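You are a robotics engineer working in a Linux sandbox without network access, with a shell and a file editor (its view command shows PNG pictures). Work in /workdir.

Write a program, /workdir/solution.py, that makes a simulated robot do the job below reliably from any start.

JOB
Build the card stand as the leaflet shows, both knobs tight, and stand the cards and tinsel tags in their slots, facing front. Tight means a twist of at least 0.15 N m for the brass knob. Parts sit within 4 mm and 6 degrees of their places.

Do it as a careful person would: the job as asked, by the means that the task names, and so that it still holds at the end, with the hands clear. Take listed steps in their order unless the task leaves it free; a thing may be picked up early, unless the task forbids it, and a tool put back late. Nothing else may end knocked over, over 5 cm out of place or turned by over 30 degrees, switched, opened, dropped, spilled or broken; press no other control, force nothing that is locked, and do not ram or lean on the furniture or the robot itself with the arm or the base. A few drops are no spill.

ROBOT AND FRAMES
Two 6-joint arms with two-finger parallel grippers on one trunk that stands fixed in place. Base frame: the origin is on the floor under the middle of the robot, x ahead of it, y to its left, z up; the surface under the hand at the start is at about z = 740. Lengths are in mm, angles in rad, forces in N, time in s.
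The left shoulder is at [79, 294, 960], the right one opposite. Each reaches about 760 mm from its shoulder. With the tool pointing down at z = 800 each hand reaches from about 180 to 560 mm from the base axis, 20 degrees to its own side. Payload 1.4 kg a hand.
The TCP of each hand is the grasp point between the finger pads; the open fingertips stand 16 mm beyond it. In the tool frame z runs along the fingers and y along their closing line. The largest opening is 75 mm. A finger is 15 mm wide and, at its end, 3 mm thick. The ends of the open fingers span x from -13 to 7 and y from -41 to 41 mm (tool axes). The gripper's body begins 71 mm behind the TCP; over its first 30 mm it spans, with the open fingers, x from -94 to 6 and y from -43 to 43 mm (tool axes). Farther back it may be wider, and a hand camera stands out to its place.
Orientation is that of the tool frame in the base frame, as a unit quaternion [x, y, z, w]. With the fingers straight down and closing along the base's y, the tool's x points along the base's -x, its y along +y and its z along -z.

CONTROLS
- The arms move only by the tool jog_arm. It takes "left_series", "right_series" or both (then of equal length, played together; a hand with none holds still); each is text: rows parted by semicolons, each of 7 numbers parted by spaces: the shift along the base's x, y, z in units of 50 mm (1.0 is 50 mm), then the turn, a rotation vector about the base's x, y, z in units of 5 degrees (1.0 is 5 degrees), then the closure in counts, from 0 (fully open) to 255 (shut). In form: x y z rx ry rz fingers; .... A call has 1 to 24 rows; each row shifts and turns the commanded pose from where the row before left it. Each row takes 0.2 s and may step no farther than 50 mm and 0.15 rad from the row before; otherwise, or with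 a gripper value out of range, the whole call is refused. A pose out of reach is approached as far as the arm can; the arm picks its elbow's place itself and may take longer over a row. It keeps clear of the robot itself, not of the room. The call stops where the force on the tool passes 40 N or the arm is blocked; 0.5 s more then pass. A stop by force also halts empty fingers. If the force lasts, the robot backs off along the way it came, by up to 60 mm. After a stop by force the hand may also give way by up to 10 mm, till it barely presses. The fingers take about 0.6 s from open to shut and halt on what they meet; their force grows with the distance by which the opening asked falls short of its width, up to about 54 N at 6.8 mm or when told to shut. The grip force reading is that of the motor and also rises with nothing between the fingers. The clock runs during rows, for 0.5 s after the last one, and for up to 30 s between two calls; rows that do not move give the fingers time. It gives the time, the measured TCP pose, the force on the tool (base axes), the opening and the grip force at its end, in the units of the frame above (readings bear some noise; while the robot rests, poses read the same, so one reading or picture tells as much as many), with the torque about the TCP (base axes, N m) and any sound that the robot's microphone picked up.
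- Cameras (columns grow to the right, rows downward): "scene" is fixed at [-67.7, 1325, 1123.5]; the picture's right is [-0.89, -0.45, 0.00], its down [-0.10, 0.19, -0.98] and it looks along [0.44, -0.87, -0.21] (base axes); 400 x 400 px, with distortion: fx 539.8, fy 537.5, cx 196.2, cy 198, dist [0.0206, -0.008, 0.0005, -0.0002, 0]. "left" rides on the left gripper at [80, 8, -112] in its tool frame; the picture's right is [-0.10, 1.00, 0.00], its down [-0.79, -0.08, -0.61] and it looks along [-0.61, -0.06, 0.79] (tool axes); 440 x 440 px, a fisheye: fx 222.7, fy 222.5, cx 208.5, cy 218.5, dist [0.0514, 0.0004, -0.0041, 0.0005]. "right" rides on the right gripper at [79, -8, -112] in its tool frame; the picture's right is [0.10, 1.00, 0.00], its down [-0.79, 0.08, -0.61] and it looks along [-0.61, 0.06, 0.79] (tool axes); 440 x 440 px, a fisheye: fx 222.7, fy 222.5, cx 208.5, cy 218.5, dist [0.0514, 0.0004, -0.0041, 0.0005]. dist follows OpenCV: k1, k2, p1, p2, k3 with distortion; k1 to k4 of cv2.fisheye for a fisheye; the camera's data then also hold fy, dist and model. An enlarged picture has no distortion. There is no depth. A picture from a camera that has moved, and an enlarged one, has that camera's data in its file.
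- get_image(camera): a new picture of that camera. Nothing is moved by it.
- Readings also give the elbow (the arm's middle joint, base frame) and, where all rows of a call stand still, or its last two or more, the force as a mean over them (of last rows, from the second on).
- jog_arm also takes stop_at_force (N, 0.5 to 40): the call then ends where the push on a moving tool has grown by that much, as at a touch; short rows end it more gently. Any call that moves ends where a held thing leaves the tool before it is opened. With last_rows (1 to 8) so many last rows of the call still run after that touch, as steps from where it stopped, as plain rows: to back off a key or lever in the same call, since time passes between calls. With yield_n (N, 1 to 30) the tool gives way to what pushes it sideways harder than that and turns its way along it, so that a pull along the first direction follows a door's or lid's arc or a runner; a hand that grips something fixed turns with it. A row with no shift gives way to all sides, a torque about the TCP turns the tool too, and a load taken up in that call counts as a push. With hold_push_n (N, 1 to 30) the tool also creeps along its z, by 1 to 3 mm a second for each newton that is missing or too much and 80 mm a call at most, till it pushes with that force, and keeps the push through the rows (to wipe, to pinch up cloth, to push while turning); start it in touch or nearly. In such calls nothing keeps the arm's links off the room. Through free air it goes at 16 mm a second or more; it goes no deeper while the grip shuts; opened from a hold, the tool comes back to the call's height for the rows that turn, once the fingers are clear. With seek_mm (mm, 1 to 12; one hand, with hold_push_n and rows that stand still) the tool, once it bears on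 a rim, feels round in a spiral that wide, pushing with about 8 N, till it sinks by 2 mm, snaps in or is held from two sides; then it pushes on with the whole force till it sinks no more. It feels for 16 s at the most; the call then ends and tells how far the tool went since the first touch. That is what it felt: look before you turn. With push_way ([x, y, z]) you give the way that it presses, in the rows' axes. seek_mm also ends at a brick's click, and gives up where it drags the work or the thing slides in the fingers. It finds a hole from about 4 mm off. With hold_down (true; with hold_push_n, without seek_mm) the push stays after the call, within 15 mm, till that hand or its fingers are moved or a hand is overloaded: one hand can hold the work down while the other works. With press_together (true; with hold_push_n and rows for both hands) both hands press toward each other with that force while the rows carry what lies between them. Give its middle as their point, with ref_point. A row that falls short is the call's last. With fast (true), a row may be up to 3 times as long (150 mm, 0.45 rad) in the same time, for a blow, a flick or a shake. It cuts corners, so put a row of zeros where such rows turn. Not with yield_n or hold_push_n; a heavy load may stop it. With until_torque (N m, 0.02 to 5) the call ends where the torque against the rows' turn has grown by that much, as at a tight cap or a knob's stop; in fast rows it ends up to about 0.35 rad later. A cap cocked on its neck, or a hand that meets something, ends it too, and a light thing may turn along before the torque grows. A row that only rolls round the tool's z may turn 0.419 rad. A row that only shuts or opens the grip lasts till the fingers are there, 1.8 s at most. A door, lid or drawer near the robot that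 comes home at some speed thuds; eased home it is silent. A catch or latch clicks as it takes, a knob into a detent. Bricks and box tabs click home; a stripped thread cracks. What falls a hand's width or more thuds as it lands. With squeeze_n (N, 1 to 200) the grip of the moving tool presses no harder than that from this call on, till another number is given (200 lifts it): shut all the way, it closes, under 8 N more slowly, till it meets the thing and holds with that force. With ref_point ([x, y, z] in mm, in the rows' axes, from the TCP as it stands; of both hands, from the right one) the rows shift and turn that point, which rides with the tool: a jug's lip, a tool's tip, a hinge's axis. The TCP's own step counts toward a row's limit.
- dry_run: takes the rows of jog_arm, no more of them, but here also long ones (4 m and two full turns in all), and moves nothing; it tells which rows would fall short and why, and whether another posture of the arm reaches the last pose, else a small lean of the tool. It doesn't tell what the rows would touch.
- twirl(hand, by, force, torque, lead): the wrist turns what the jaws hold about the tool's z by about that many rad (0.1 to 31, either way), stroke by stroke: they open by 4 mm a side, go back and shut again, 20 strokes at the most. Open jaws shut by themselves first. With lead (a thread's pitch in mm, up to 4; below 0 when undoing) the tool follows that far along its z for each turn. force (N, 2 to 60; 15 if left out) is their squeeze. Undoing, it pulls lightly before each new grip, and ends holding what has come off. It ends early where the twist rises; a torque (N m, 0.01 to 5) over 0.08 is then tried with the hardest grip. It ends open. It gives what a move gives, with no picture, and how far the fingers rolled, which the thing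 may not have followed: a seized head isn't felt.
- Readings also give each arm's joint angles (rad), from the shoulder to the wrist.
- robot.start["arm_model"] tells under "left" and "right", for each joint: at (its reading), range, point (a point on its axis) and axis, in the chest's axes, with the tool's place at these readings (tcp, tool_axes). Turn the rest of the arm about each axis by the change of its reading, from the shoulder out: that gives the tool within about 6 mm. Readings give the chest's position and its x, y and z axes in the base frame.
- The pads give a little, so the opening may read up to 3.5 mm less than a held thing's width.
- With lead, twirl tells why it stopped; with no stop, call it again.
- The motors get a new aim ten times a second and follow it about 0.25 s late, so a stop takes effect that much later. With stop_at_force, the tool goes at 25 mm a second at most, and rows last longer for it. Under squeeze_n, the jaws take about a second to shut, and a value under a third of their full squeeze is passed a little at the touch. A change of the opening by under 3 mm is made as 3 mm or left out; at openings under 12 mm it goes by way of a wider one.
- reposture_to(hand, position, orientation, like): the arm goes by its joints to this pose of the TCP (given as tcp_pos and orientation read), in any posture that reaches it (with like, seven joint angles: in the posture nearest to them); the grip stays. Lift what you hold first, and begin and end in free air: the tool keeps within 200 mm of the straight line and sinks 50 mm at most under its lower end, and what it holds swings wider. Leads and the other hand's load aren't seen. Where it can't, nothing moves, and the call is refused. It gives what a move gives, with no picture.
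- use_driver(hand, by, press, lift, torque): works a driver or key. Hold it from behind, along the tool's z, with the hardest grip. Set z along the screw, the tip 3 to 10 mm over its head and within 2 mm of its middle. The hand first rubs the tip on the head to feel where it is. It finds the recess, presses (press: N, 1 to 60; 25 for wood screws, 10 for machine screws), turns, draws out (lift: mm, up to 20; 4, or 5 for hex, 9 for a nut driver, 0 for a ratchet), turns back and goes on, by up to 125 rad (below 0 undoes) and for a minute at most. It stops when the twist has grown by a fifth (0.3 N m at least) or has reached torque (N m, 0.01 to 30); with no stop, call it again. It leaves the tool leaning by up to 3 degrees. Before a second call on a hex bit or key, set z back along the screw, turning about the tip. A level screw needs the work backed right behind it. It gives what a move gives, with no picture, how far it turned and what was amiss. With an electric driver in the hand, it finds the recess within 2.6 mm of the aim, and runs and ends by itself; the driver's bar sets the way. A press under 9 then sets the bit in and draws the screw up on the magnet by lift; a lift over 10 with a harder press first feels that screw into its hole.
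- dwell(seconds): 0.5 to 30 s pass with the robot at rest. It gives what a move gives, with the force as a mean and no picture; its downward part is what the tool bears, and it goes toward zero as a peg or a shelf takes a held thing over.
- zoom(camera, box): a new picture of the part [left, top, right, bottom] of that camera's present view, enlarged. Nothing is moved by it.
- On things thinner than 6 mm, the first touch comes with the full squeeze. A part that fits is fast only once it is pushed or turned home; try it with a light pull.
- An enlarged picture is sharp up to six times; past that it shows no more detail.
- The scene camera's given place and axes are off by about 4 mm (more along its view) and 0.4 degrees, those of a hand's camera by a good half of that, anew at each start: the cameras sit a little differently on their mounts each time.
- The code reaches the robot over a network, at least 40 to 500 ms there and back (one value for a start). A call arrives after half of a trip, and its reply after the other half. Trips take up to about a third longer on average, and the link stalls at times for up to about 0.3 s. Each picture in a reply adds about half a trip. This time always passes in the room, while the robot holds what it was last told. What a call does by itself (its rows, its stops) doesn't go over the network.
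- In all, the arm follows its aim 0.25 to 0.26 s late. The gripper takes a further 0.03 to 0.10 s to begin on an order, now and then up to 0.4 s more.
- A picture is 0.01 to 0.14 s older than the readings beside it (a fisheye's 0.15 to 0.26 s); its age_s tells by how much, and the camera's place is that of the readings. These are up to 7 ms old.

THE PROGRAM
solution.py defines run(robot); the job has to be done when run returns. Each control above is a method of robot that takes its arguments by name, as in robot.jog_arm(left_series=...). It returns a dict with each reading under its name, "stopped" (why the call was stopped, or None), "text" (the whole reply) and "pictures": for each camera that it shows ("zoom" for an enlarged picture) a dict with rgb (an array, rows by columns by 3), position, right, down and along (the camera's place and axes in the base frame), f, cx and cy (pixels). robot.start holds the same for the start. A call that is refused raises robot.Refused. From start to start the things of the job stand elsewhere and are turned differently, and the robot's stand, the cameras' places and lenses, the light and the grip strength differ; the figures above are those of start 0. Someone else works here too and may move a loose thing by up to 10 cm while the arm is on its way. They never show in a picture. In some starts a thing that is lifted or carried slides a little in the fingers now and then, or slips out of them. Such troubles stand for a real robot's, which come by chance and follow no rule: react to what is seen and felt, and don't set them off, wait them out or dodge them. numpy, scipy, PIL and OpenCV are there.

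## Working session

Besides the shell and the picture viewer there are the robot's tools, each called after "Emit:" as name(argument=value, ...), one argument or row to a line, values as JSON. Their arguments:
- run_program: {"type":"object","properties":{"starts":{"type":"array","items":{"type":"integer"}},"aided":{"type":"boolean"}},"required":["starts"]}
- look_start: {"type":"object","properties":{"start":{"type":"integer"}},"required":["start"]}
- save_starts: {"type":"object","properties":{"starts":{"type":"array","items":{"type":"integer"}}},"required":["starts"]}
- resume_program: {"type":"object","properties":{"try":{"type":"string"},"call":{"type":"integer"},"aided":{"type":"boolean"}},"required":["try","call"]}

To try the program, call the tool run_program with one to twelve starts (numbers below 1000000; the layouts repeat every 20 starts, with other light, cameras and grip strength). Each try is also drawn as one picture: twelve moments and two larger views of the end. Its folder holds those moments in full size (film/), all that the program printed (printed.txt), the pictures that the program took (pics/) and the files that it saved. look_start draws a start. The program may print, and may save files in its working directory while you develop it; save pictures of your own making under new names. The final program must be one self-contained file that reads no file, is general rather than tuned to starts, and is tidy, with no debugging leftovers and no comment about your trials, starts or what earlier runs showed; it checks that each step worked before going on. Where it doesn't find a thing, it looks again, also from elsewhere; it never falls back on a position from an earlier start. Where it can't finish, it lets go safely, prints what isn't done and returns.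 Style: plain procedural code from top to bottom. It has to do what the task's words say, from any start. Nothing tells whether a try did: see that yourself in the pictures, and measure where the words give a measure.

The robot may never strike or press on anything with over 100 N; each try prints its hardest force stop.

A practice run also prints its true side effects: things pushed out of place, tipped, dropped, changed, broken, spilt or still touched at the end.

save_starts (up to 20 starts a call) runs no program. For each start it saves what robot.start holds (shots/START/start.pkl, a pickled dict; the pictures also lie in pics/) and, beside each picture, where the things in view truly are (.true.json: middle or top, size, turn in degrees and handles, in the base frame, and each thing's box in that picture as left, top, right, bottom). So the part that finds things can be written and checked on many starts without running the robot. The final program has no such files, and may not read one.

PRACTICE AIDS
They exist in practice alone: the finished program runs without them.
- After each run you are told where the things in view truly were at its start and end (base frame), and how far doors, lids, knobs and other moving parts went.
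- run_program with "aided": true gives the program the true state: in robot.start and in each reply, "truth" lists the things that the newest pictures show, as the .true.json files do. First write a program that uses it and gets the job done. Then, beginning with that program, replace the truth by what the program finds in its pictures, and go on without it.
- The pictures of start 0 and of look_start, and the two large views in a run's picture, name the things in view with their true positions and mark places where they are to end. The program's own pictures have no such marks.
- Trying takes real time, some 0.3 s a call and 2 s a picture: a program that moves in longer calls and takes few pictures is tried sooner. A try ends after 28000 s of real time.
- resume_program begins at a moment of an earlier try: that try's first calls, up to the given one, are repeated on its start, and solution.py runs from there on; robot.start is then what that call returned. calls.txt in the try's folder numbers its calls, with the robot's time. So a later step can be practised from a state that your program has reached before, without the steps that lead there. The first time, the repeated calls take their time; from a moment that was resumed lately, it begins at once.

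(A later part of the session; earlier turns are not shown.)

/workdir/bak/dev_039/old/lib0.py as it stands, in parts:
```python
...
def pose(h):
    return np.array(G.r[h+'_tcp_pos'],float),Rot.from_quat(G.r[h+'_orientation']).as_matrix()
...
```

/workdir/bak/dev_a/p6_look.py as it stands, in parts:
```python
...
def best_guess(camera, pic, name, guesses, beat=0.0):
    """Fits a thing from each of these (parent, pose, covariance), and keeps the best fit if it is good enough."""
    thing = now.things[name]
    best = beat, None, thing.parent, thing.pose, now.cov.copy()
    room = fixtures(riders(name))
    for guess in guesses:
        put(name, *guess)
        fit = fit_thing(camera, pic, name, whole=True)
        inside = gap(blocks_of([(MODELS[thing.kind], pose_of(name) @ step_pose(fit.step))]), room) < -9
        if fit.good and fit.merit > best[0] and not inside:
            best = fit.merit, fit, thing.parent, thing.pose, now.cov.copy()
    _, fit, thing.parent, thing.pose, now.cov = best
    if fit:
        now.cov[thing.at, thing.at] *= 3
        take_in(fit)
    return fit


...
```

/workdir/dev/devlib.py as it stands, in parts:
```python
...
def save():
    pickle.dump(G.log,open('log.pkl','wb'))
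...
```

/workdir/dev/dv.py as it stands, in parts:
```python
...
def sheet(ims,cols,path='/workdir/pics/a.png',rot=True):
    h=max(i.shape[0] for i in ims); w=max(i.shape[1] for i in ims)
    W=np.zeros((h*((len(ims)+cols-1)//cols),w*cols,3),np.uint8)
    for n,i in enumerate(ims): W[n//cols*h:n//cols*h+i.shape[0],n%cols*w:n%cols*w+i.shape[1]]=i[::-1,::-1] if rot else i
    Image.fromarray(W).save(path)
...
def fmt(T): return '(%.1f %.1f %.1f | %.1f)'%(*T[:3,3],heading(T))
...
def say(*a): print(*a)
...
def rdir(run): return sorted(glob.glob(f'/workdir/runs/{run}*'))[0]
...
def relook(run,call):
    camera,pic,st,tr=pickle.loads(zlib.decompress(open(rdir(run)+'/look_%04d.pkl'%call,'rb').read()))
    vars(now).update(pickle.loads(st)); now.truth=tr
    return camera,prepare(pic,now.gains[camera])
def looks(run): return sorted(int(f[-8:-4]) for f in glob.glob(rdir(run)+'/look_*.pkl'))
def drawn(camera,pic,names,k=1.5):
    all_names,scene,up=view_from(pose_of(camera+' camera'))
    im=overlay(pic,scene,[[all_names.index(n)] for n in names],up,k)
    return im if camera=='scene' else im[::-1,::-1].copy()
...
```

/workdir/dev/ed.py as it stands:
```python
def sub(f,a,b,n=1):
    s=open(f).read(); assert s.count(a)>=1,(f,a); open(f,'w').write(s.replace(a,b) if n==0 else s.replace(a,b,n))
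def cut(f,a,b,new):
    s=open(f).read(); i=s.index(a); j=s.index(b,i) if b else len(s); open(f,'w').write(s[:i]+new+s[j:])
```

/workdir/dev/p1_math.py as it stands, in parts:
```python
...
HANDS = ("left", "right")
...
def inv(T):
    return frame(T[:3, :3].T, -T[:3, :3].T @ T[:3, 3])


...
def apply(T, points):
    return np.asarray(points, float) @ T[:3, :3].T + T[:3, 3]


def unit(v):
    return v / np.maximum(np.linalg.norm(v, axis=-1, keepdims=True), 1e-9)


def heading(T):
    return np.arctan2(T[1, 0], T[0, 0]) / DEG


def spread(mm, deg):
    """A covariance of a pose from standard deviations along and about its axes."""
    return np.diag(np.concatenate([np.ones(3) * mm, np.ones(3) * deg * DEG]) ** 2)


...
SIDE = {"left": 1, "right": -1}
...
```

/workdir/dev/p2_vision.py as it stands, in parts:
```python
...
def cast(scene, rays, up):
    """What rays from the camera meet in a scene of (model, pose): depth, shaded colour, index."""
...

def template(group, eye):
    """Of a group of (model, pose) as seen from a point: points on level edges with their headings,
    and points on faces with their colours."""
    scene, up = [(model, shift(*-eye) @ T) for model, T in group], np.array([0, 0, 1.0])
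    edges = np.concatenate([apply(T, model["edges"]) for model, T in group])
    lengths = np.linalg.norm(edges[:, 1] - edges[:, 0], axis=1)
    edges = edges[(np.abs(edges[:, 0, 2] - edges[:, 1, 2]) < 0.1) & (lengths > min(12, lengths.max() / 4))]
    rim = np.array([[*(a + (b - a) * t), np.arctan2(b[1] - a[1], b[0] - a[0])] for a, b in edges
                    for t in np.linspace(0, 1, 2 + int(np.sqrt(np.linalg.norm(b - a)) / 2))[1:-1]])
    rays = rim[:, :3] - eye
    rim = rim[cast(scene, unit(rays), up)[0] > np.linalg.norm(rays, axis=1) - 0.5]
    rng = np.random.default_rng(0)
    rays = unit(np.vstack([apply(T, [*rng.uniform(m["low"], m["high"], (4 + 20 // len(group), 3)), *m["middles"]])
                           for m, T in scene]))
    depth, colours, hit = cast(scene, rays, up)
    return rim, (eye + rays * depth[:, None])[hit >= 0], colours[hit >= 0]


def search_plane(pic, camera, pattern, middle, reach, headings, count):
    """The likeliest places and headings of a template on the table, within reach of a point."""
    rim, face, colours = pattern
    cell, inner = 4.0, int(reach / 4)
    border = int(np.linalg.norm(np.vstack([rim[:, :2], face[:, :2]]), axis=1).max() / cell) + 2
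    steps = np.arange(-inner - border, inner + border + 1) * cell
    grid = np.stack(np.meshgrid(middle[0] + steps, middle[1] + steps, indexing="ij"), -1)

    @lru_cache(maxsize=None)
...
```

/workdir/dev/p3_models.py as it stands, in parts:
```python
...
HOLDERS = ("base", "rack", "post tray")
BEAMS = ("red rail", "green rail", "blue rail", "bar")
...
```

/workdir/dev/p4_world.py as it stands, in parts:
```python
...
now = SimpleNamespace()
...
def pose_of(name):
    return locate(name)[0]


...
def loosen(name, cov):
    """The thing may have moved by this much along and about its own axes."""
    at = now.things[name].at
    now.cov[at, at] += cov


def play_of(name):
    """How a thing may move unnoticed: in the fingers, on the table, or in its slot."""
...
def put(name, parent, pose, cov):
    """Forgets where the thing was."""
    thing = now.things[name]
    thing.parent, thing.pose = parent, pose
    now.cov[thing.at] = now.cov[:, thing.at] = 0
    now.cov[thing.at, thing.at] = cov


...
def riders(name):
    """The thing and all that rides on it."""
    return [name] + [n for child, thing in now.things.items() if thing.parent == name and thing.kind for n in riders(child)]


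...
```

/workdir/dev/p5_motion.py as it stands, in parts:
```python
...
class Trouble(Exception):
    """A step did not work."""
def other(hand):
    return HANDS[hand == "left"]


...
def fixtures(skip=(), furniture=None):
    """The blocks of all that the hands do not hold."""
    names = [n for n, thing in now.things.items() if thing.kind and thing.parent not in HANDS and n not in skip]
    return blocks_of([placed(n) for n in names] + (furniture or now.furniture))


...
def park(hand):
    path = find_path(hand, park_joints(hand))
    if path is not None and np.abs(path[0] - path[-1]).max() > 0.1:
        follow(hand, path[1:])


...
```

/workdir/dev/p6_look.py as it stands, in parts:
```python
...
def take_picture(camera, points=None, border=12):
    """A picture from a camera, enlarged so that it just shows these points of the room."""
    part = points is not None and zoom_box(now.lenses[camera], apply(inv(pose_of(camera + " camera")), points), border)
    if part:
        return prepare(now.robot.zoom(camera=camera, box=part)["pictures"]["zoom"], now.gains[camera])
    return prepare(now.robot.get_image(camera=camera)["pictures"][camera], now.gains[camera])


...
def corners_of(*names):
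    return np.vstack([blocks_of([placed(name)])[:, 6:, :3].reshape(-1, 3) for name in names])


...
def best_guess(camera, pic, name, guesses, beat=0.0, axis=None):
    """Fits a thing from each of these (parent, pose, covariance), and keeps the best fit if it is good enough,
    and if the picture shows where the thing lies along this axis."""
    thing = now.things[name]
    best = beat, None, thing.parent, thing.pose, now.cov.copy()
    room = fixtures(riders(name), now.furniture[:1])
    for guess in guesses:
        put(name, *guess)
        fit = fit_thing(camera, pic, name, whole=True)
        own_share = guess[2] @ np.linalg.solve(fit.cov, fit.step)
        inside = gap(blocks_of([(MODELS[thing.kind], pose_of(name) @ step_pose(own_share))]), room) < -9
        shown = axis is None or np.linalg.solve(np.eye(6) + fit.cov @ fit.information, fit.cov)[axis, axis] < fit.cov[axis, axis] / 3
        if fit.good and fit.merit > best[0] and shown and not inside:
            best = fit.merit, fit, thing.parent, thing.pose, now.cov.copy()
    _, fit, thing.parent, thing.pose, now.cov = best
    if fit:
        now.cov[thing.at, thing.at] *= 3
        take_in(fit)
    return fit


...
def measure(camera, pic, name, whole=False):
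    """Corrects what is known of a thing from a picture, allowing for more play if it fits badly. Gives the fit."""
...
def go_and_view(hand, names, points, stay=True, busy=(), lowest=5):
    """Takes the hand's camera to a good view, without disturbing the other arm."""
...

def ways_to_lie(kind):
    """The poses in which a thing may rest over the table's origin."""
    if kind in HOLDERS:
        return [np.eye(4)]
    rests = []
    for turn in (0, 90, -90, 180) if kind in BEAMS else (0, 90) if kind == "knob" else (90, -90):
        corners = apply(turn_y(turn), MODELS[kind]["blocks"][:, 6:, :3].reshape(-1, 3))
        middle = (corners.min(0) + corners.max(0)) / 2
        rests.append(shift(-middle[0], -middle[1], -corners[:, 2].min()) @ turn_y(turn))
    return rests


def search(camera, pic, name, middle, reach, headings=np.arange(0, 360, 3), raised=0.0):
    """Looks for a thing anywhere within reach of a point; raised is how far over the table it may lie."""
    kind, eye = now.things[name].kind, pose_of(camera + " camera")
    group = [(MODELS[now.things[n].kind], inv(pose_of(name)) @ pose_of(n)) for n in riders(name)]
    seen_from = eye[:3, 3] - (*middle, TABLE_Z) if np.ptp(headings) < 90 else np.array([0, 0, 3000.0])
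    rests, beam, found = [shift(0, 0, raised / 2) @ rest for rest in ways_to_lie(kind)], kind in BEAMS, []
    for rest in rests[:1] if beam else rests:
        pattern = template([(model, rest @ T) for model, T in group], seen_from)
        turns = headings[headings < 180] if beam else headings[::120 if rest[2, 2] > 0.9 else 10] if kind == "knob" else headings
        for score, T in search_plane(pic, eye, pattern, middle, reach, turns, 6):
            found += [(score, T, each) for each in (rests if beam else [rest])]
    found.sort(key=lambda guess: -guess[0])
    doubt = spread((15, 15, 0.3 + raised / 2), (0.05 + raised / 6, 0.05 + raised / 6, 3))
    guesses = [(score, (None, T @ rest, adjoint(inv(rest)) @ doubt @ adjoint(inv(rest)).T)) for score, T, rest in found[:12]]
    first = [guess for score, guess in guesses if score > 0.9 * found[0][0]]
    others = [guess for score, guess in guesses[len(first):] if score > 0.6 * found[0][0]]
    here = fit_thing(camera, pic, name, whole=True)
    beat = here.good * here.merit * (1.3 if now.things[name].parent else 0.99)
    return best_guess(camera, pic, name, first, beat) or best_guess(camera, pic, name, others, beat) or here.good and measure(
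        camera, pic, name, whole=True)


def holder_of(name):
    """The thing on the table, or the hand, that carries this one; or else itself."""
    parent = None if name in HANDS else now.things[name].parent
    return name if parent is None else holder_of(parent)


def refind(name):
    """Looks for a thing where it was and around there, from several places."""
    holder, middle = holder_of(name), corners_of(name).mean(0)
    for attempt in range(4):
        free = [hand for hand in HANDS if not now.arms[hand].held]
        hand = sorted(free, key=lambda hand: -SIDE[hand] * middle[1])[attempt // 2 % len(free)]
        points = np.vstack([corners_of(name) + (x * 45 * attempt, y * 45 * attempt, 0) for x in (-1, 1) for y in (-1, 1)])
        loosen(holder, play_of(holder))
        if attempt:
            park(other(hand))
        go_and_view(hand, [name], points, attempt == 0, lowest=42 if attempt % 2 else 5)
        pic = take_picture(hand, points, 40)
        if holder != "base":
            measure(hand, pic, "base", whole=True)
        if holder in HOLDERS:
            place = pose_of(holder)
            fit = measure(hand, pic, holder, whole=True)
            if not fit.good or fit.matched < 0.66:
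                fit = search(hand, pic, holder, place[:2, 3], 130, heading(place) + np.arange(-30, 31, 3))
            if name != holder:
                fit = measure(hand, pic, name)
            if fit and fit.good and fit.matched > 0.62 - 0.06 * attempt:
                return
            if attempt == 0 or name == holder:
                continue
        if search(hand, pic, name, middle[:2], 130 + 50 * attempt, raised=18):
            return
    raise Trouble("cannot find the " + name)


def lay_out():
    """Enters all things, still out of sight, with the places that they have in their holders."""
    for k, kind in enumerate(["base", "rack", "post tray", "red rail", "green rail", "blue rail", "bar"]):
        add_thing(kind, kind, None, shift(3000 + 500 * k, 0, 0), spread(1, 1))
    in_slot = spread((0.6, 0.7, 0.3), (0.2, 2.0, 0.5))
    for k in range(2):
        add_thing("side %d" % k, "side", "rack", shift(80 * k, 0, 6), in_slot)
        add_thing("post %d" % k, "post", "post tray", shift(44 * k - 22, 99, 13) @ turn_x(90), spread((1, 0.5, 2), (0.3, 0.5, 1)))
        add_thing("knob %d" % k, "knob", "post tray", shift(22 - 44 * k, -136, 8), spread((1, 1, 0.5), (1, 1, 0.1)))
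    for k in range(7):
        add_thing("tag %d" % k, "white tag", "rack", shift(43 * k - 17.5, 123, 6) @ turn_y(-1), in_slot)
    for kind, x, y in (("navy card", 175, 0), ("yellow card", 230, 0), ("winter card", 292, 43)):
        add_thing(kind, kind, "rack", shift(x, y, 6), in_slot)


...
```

View /workdir/pics/a.png

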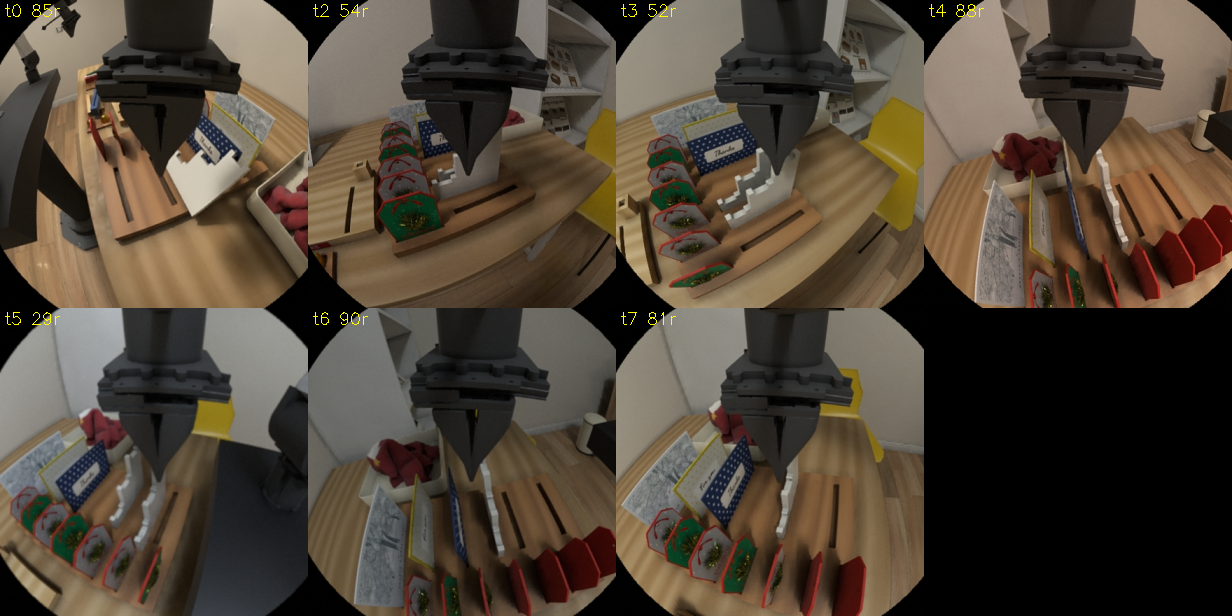

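```bash
cd /workdir/dev; cat ed.py; python3 - <<'E'
from ed import *
sub('p6_look.py','''def ways_to_lie(kind):
    """The poses in which a thing may rest over the table's origin."""
    if kind in HOLDERS:
        return [np.eye(4)]
    rests = []
    for turn in (0, 90, -90, 180) if kind in BEAMS else (0, 90) if kind == "knob" else (90, -90):
''','''def ways_to_lie(kind, leaning=()):
    """The poses in which a thing may rest over the table's origin, or lean by one of these angles."""
    if kind in HOLDERS:
        return [np.eye(4)]
    rests = []
    for turn in (0, 90, -90, 180) if kind in BEAMS else {"knob": (0, 90), "side": (90, -90, 0, *leaning)}.get(kind, (90, -90)):
''')
sub('p6_look.py','''for rest in ways_to_lie(kind)], kind in BEAMS, []''','''for rest in ways_to_lie(kind, (25, -25, 50, -50))], kind in BEAMS, []''')
E
cat > s1.py <<'E'
exec(open('/workdir/dev/dv.py').read())
import re
ims=[]
for s in map(int,sys.argv[1:]):
    run='039_start%d'%s
    L=open(rdir(run)+'/say.txt').read().splitlines()
    i=[k for k,l in enumerate(L) if 'DROPPED side' in l][0]; name=' '.join(L[i].split()[2:4])
    c0=[int(l.split()[0]) for l in L[i:] if 'refind side' in l][0]
    for k,c in enumerate([c for c in looks(run) if c>c0][:3]):
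        camera,pic=relook(run,c); t=time.time()
        measure(camera,pic,'base',whole=True)
        f=search(camera,pic,name,corners_of(name).mean(0)[:2],130+50*k,raised=18)
        T=pose_of(name); R=inv(pose_of('rack'))@T
        print(s,c,name,f and 'm%.2f w%.0f c%.2f'%(f.matched,f.weight,f.colour),fmt(R),'x-axis z %.2f'%T[2,0],'%.1fs'%(time.time()-t))
        if f or k==2: ims.append(drawn(camera,pic,[name],0.7)); break
sheet(ims,4,rot=False)
E
python3 s1.py 0 2 3 4 5 6 7 1 8 9
```

```text
def sub(f,a,b,n=1):
    s=open(f).read(); assert s.count(a)>=1,(f,a); open(f,'w').write(s.replace(a,b) if n==0 else s.replace(a,b,n))
def cut(f,a,b,new):
    s=open(f).read(); i=s.index(a); j=s.index(b,i) if b else len(s); open(f,'w').write(s[:i]+new+s[j:])
0 82 side 1 m0.98 w37 c0.94 (97.5 -36.3 23.4 | -0.9) x-axis z -0.68 1.0s
2 51 side 0 False (-19.5 14.4 4.6 | 80.4) x-axis z -1.00 2.0s
2 54 side 0 m0.61 w24 c0.71 (162.1 -165.3 18.7 | 179.9) x-axis z -0.82 1.5s
3 49 side 0 m0.92 w43 c0.91 (39.0 2.3 21.4 | -0.2) x-axis z -0.01 0.9s
4 85 side 1 False (56.6 14.9 4.6 | 65.5) x-axis z -1.00 1.4s
4 88 side 1 m0.93 w29 c0.81 (116.0 14.2 19.5 | -0.7) x-axis z -0.00 1.1s
5 26 side 0 m0.89 w38 c0.81 (21.3 22.0 20.8 | 0.7) x-axis z -0.00 1.2s
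6 87 side 1 m0.64 w37 c0.82 (120.3 26.6 16.3 | 1.4) x-axis z 0.04 1.4s
7 78 side 1 False (22.0 3.2 4.7 | 76.1) x-axis z -1.00 1.6s
7 81 side 1 False (22.0 3.2 4.7 | 76.1) x-axis z -1.00 1.4s
7 84 side 1 m0.51 w18 c0.97 (127.9 -134.9 11.6 | 16.3) x-axis z 0.41 1.6s
1 51 side 0 False (-53.5 -22.6 4.6 | 99.5) x-axis z -1.00 1.5s
1 54 side 0 m0.79 w44 c0.90 (-91.0 -69.7 12.4 | -94.1) x-axis z -0.11 1.2s
8 44 side 0 m0.88 w33 c0.98 (-10.3 22.6 32.5 | 178.8) x-axis z 0.96 1.1s
9 59 side 1 m0.87 w33 c0.93 (80.7 -35.5 25.5 | 12.0) x-axis z 1.00 1.5s
```

View /workdir/pics/a.png

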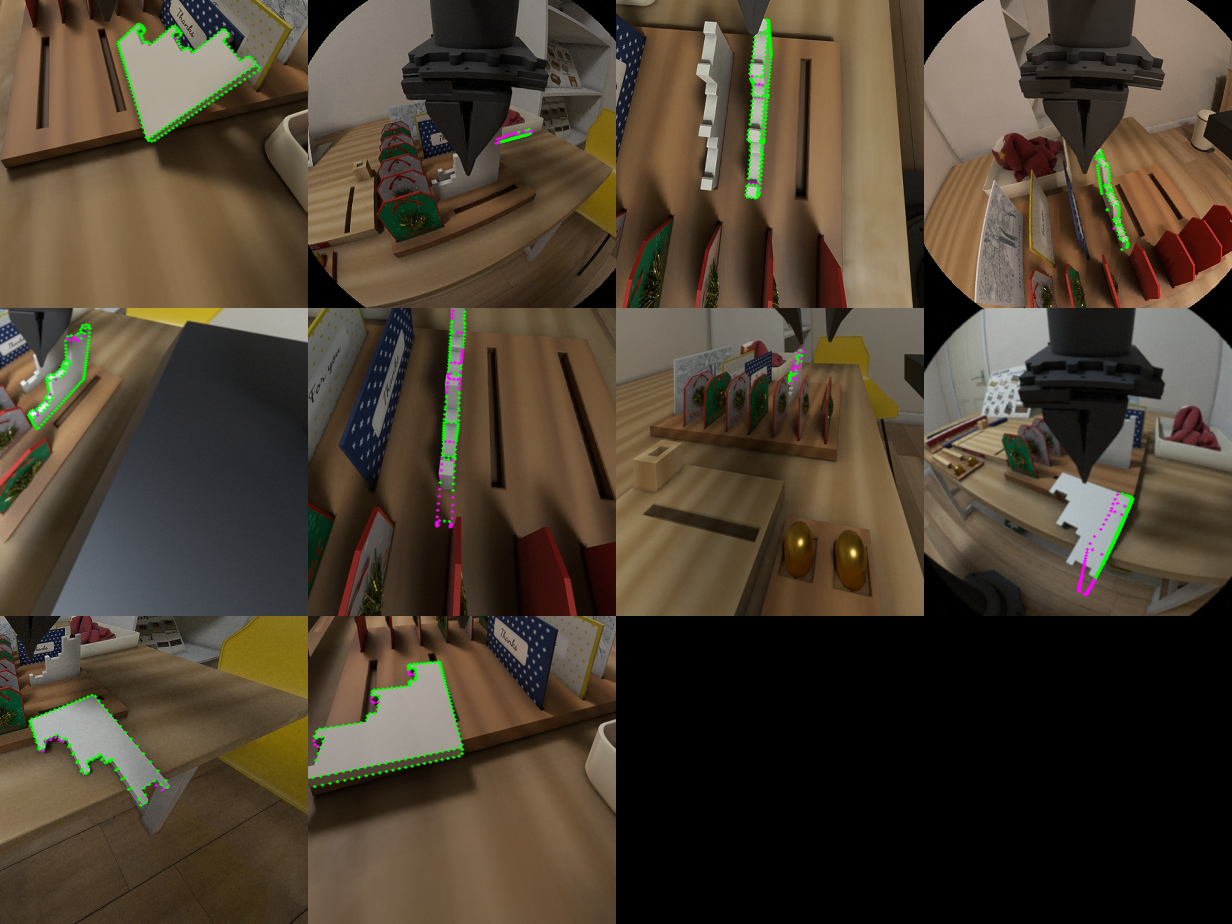

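```bash
cd /workdir/dev; cat > s2.py <<'E'
exec(open('/workdir/dev/dv.py').read())
if len(sys.argv)>1 and sys.argv[1]=='v':
    src=open('p2_vision.py').read(); src=src[src.index('def template'):src.index('def search_plane')]
    src=src.replace('rays = unit(np.vstack(','P = (np.vstack(').replace('depth, colours, hit = cast(scene, rays, up)','rays = unit(P); depth, colours, hit = cast(scene, rays, up); depth = np.maximum(depth, np.linalg.norm(P, axis=1))')
    exec(src)
for s in (0,2,3,4,5,6,7,1):
    run='039_start%d'%s
    L=open(rdir(run)+'/say.txt').read().splitlines()
    i=[k for k,l in enumerate(L) if 'DROPPED side' in l][0]; name=' '.join(L[i].split()[2:4])
    c0=[int(l.split()[0]) for l in L[i:] if 'refind side' in l][0]
    out=[]
    for k,c in enumerate([c for c in looks(run) if c>c0][:14 if s!=1 else 3]):
        camera,pic=relook(run,c)
        if k==0: keep=now.things[name].pose.copy(); mid=corners_of(name).mean(0)[:2]
        if now.things[name].parent: break
        put(name,None,keep,spread(30,20))
        measure(camera,pic,'base',whole=True)
        f=search(camera,pic,name,mid,180,raised=18)
        T=pose_of(name); R=inv(pose_of('rack'))@T
        out.append('m%.2f w%.0f(%.0f,%.0f,%.0f)'%(f.matched,f.weight,*R[:2,3],heading(R)) if f else '-')
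    print(s,*out)
E
(python3 s2.py > /tmp/a.txt &  python3 s2.py v > /tmp/b.txt; wait); cat /tmp/a.txt; echo; cat /tmp/b.txt
```

```text
0 m0.98 w37(98,-36,-1) - m0.79 w15(169,-182,-157) m0.64 w36(243,-177,3) m0.70 w41(213,-201,-177) - - - - m0.55 w57(183,-213,5) m0.78 w6(257,27,-161) - - -
2 - m0.61 w24(162,-165,180) m0.61 w10(118,-35,177) m0.58 w60(161,-170,-180) - m0.50 w34(190,-94,-89) - m0.75 w13(22,-66,166) - - - - - m0.67 w49(171,-120,-90)
3 m0.92 w43(39,2,-0) m0.60 w37(77,1,180) m0.91 w16(35,7,-1) m0.75 w7(204,-179,179) m0.75 w29(193,-113,130) - m0.62 w8(214,-125,51) - - - m0.85 w14(-10,-166,161) m0.65 w15(203,-96,-53) - m0.59 w18(104,-162,-149)
4 - m0.93 w29(116,14,-1) m0.97 w13(112,-91,-178) - m0.62 w33(221,-167,-2) - - - m0.70 w3(329,-180,-27) - - m0.76 w9(270,49,-127) m0.56 w6(225,-140,-171) m0.59 w9(269,-174,-79)
5 m0.89 w38(21,22,1) - m0.64 w3(-50,-147,-10) - - - - - - m0.54 w47(196,-152,1) m0.71 w13(-62,-134,157) - - m0.65 w15(-71,-149,150)
6 m0.64 w37(120,27,1) m0.97 w36(116,9,-2) m0.88 w6(123,-96,-173) m0.74 w48(236,-106,-88) m0.78 w35(259,-102,-88) m0.61 w27(132,20,22) - m0.78 w37(259,-105,-88) m0.54 w16(269,-107,-89) m0.79 w32(265,-100,-88) m0.90 w26(112,5,-4) m0.64 w19(250,158,-133) m0.62 w33(251,-105,-88) m0.83 w35(256,-105,-88)
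7 - - m0.53 w12(202,-154,-156) m0.57 w12(233,-66,-78) m0.75 w35(236,-111,-89) m0.75 w20(57,-66,171) - m0.55 w61(231,-115,91) m0.83 w46(246,-118,-90) - - m0.78 w64(237,-120,-89) - m0.51 w6(268,-76,24)
1 - m0.79 w44(-91,-70,-94) m0.76 w60(-89,-69,-94)

0 m0.98 w37(98,-36,-1) - m0.79 w15(169,-182,-157) m0.76 w50(247,-166,3) m0.55 w48(213,-167,3) - m0.56 w12(197,-226,-141) - - m0.55 w57(183,-213,5) - - m0.66 w35(244,-215,-177) m0.58 w6(259,-196,46)
2 - - m0.93 w13(51,-168,-172) - - - m0.51 w32(69,-3,156) m0.85 w13(5,-145,169) m0.60 w5(198,-109,-46) - - - - -
3 m0.92 w43(39,2,-0) m0.93 w31(40,0,-0) m0.84 w8(35,-135,-179) m0.93 w10(214,-170,177) m0.68 w16(193,-114,129) m0.59 w46(184,-130,-89) m0.67 w10(218,-133,-147) - m0.58 w42(185,-94,-88) - m0.87 w13(-11,-170,161) m0.53 w40(216,-171,0) - -
4 m0.71 w38(118,3,2) m0.93 w27(116,14,-1) m0.86 w6(182,-166,-169) - m0.53 w14(154,45,-27) - - - m0.70 w3(329,-180,-27) - - - m0.52 w5(306,-125,77) m0.59 w9(269,-174,-79)
5 m0.89 w38(21,22,1) - m0.59 w5(-36,-149,-19) - - - - - - - m0.67 w20(-66,-138,-15) - - m0.69 w11(-48,-109,149)
6 m0.96 w43(118,8,-1) m0.97 w37(116,9,-2) m0.96 w8(126,-95,-175) m0.62 w46(240,-167,-178) m0.76 w35(260,-102,-88) m0.61 w27(132,20,22) - m0.78 w37(259,-105,-88) m0.54 w16(269,-107,-89) m0.79 w32(265,-100,-88) m0.88 w27(112,6,-5) m0.64 w19(250,158,-133) m0.73 w50(217,-107,-88) m0.81 w33(266,-106,-88)
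7 - - m0.82 w15(93,-137,-166) - m0.89 w35(247,-113,-89) m0.60 w12(273,-64,6) - m0.55 w61(231,-115,91) m0.83 w46(246,-118,-90) - m0.75 w4(190,30,22) m0.76 w56(232,-122,-89) - m0.80 w13(269,-154,-179)
1 - - m0.75 w60(-101,-70,-94)
```

```bash
cd /workdir/dev; python3 -c "
from PIL import Image
im=Image.open('../runs/039_start8/film.png'); print(im.size)
w,h=im.size
im.crop((0,h-w//2,w,h)).resize((1200,600)).save('../pics/a.png')"; sed -n '/^def fixtures/,/^def [a-z]*(/p' p5_motion.py p4_world.py | head -30
```

```text
(1280, 1000)
def fixtures(skip=(), furniture=None):
    """The blocks of all that the hands do not hold."""
    names = [n for n, thing in now.things.items() if thing.kind and thing.parent not in HANDS and n not in skip]
    return blocks_of([placed(n) for n in names] + (furniture or now.furniture))


def arm_blocks(hand):
    arm = now.arms[hand]
    return blocks_of(arm_links(hand, joints_now(hand), arm.opening) + ([placed(arm.held)] if arm.held else []))


def clearance(hand, q, opening, room, rival=None, load=None):
```

View /workdir/pics/a.png

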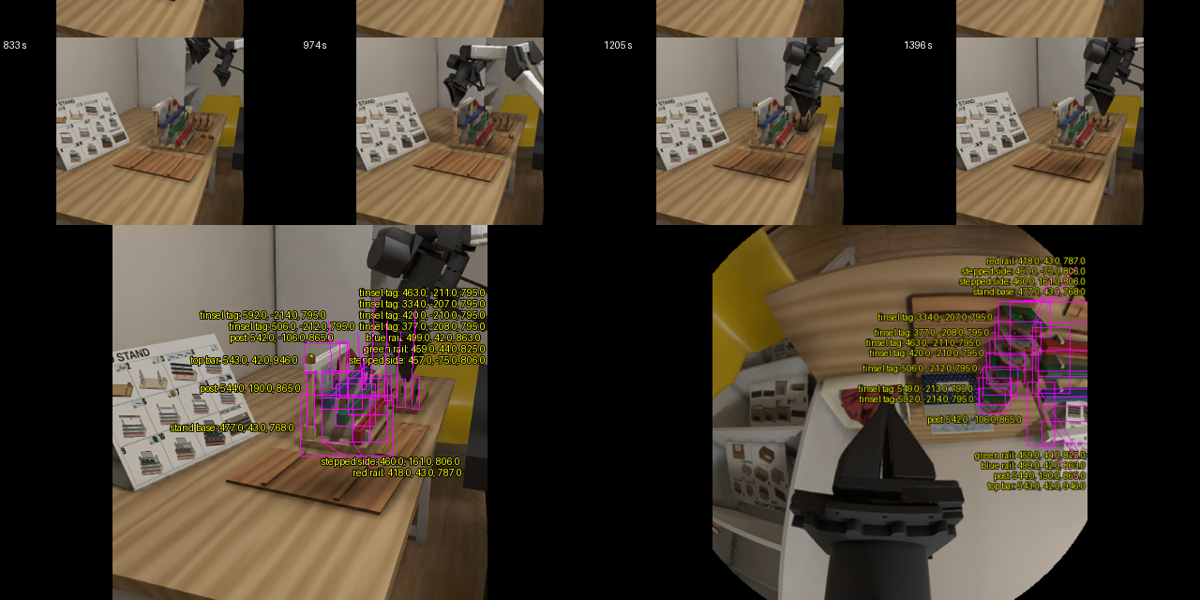

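```bash
cd /workdir/dev; python3 - <<'E'
from ed import *
sub('p2_vision.py','''    rays = unit(np.vstack([apply(T, [*rng.uniform(m["low"], m["high"], (4 + 20 // len(group), 3)), *m["middles"]])
                           for m, T in scene]))
    depth, colours, hit = cast(scene, rays, up)
    return rim, (eye + rays * depth[:, None])[hit >= 0], colours[hit >= 0]
''','''    rays = np.vstack([apply(T, [*rng.uniform(m["low"], m["high"], (4 + 20 // len(group), 3)), *m["middles"]]) for m, T in scene])
    depth, colours, hit = cast(scene, unit(rays), up)
    depth = np.maximum(depth, np.linalg.norm(rays, axis=1) - 40)       # a part seen edge-on gets points down its face
    return rim, (eye + unit(rays) * depth[:, None])[hit >= 0], colours[hit >= 0]
''')
sub('p6_look.py','room = fixtures(riders(name), now.furniture[:1])','room = fixtures(riders(name))')
cut('p6_look.py','def refind(name):','def lay_out','''def refind(name):
    """Looks for a thing where it was and around there, from several places. One that was dropped has to show clearly,
    and from two places."""
    thing, holder, corners = now.things[name], holder_of(name), corners_of(name)
    lost, last_pose = now.cov[thing.at, thing.at][0, 0] > 400, thing.pose
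    for attempt in range(1, 9) if lost else range(4):
        free, aside = [hand for hand in HANDS if not now.arms[hand].held], now.rng.normal(0, (60, 120, 0)) * (attempt > 4)
        hand = sorted(free, key=lambda hand: -SIDE[hand] * corners[0, 1])[attempt // 2 % len(free)]
        points = np.vstack([corners + aside + np.multiply((x, y, 0), 45 * min(attempt, 3)) for x in (-1, 1) for y in (-1, 1)])
        loosen(holder, play_of(holder))
        if attempt:
            park(other(hand))
        go_and_view(hand, [name], points, attempt == 0, lowest=42 if attempt % 2 or lost else 5)
        pic = take_picture(hand, points, 40)
        if holder != "base":
            measure(hand, pic, "base", whole=True)
        if holder in HOLDERS:
            place = pose_of(holder)
            fit = measure(hand, pic, holder, whole=True)
            if not fit.good or fit.matched < 0.66:
                fit = search(hand, pic, holder, place[:2, 3], 130, heading(place) + np.arange(-30, 31, 3))
            if name != holder:
                fit = measure(hand, pic, name)
            if fit and fit.good and fit.matched > 0.62 - 0.06 * attempt:
                return
            if attempt == 0 or name == holder:
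                continue
        fit = search(hand, pic, name, points.mean(0)[:2], 130 + 50 * min(attempt, 3), raised=18)
        if fit and lost:
            go_and_view(hand, [name], corners_of(name), False, lowest=30)
            fit = measure(hand, take_picture(hand, corners_of(name), 30), name)
            say("   second look", fit.matched, fit.weight)
        if fit and (not lost or fit.good and fit.matched > 0.72 and fit.weight > 5):
            return
        if lost:
            put(name, None, last_pose, spread(30, 20))
    raise Trouble("cannot find the " + name)


''')
E
sed -n '/^def put/,/^def attach/p' p4_world.py; sed -n '/^def play_of/,/^def [a-z]/p' p4_world.py;  python3 s2.py
```

```text
def put(name, parent, pose, cov):
    """Forgets where the thing was."""
    thing = now.things[name]
    thing.parent, thing.pose = parent, pose
    now.cov[thing.at] = now.cov[:, thing.at] = 0
    now.cov[thing.at, thing.at] = cov


def arm_moved(hand, turned):
    """The part of the arm's error that no model explains drifts as the joints turn."""
    arm = now.arms[hand]
    keep, rest = np.exp(-turned / 0.5), slice(arm.at.stop - 6, arm.at.stop)
    arm.error[-6:] *= keep
    now.cov[rest] *= keep
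    now.cov[:, rest] *= keep
    now.cov[rest, rest] += np.diag(ARM_SPREAD[-6:] ** 2) * (1 - keep ** 2) + spread(0.25, 0.05) * (turned > 0)


def doubt_arms(part):
    """Gives back this part of the first doubt about the arms, in case that a wrong fit has misled the filter."""
    for arm in now.arms.values():
        now.cov[arm.at, arm.at] += part * np.diag(ARM_SPREAD ** 2)


def doubt_posture(hand, name, cov):
    """The arm may err so much in its present posture that a thing seems to have moved by this."""
    rest, turn = slice(now.arms[hand].at.stop - 6, now.arms[hand].at.stop), adjoint(relation(name, hand)[0])
    now.cov[rest, rest] += turn @ cov @ turn.T


def riders(name):
    """The thing and all that rides on it."""
    return [name] + [n for child, thing in now.things.items() if thing.parent == name and thing.kind for n in riders(child)]


def arm_links(hand, q, opening):
    """The arm's models and their poses at true joint angles."""
    T, points, _ = arm_chain(hand, q)
    mount, plane = shift(*now.arms[hand].error[12:15]), turn_z(-SIDE[hand] * q[0] / DEG)
    links = [(hand_model(round(opening)), mount @ T)]
    for model, j in ((WRIST, 3), (FOREARM_LINK, 2), (UPPER_LINK, 1)):
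        links.append((model, mount @ shift(*points[j]) @ plane @ turn_y(q[1:j + 1].sum() / DEG)))
    return links


def joints_for(hand, T):
    """True joint angles for a true pose of the tool, and the room that their readings leave to the limits."""
    error = now.arms[hand].error
    q, room = arm_joints(hand, shift(*-error[12:15]) @ T)
    return q, min(room + 0.02, np.min(q - error[:6] - JOINT_LOW), np.min(JOINT_HIGH - q + error[:6]))


def joints_now(hand):
    return joints_for(hand, pose_of(hand))[0]


def world_scene():
    """The names of all things, and the models and poses of these, the table, the trunk and the arms."""
    names = [name for name, thing in now.things.items() if thing.kind]
    scene = [(MODELS[now.things[name].kind], pose_of(name)) for name in names] + now.furniture[:2]
    for hand in HANDS:
        scene += arm_links(hand, joints_now(hand), now.reply[hand + "_width"])
    return names, scene
def play_of(name):
    """How a thing may move unnoticed: in the fingers, on the table, or in its slot."""
    thing = now.things[name]
    if thing.parent in HANDS:
        turn = adjoint(inv(thing.pose) @ PAD)
        return turn @ spread((2, 0.05, 2), (0.05, 4, 0.05)) @ turn.T
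    if thing.parent is None:
        turn = adjoint(inv(frame(thing.pose[:3, :3])))
        return turn @ spread((4, 4, 0.1 if thing.kind == "base" else 4), (0.02, 0.02, 1.2) if thing.kind == "base" else 1.5) @ turn.T
    return spread((1, 2, 3), (2, 2.5, 1))


def attach(name, parent):
0 m0.98 w37(98,-36,-1) - m0.84 w6(129,-65,-156) - - - - - - - - - - -
2 - m0.61 w24(162,-165,180) m0.61 w10(118,-35,177) m0.58 w60(161,-170,-180) - - - m0.90 w23(20,-35,171) - - - - - -
3 m0.92 w43(39,2,-0) m0.93 w31(40,0,-0) m0.91 w16(35,7,-1) m0.61 w6(146,-133,-160) - - m0.51 w25(127,-165,27) - - - m0.86 w12(-12,-171,162) - - -
4 - m0.93 w29(116,14,-1) m0.92 w8(115,-167,-178) - - - - - - - - - - -
5 m0.89 w38(21,22,1) - m0.64 w3(-50,-147,-10) - - - - - - - m0.71 w13(-62,-134,157) - - m0.65 w15(-71,-149,150)
6 m0.70 w54(118,26,-1) m0.97 w36(116,9,-2) m0.91 w6(127,-124,-175) - m0.76 w35(260,-102,-88) m0.61 w27(132,20,22) - - - m0.79 w32(265,-100,-88) m0.90 w26(112,5,-4) m0.64 w19(250,158,-133) m0.62 w33(251,-105,-88) -
7 - - m0.54 w11(104,-133,-157) - - m0.75 w20(57,-66,171) - - - - - - - -
1 - m0.79 w44(-91,-70,-94) m0.76 w60(-89,-69,-94)
```

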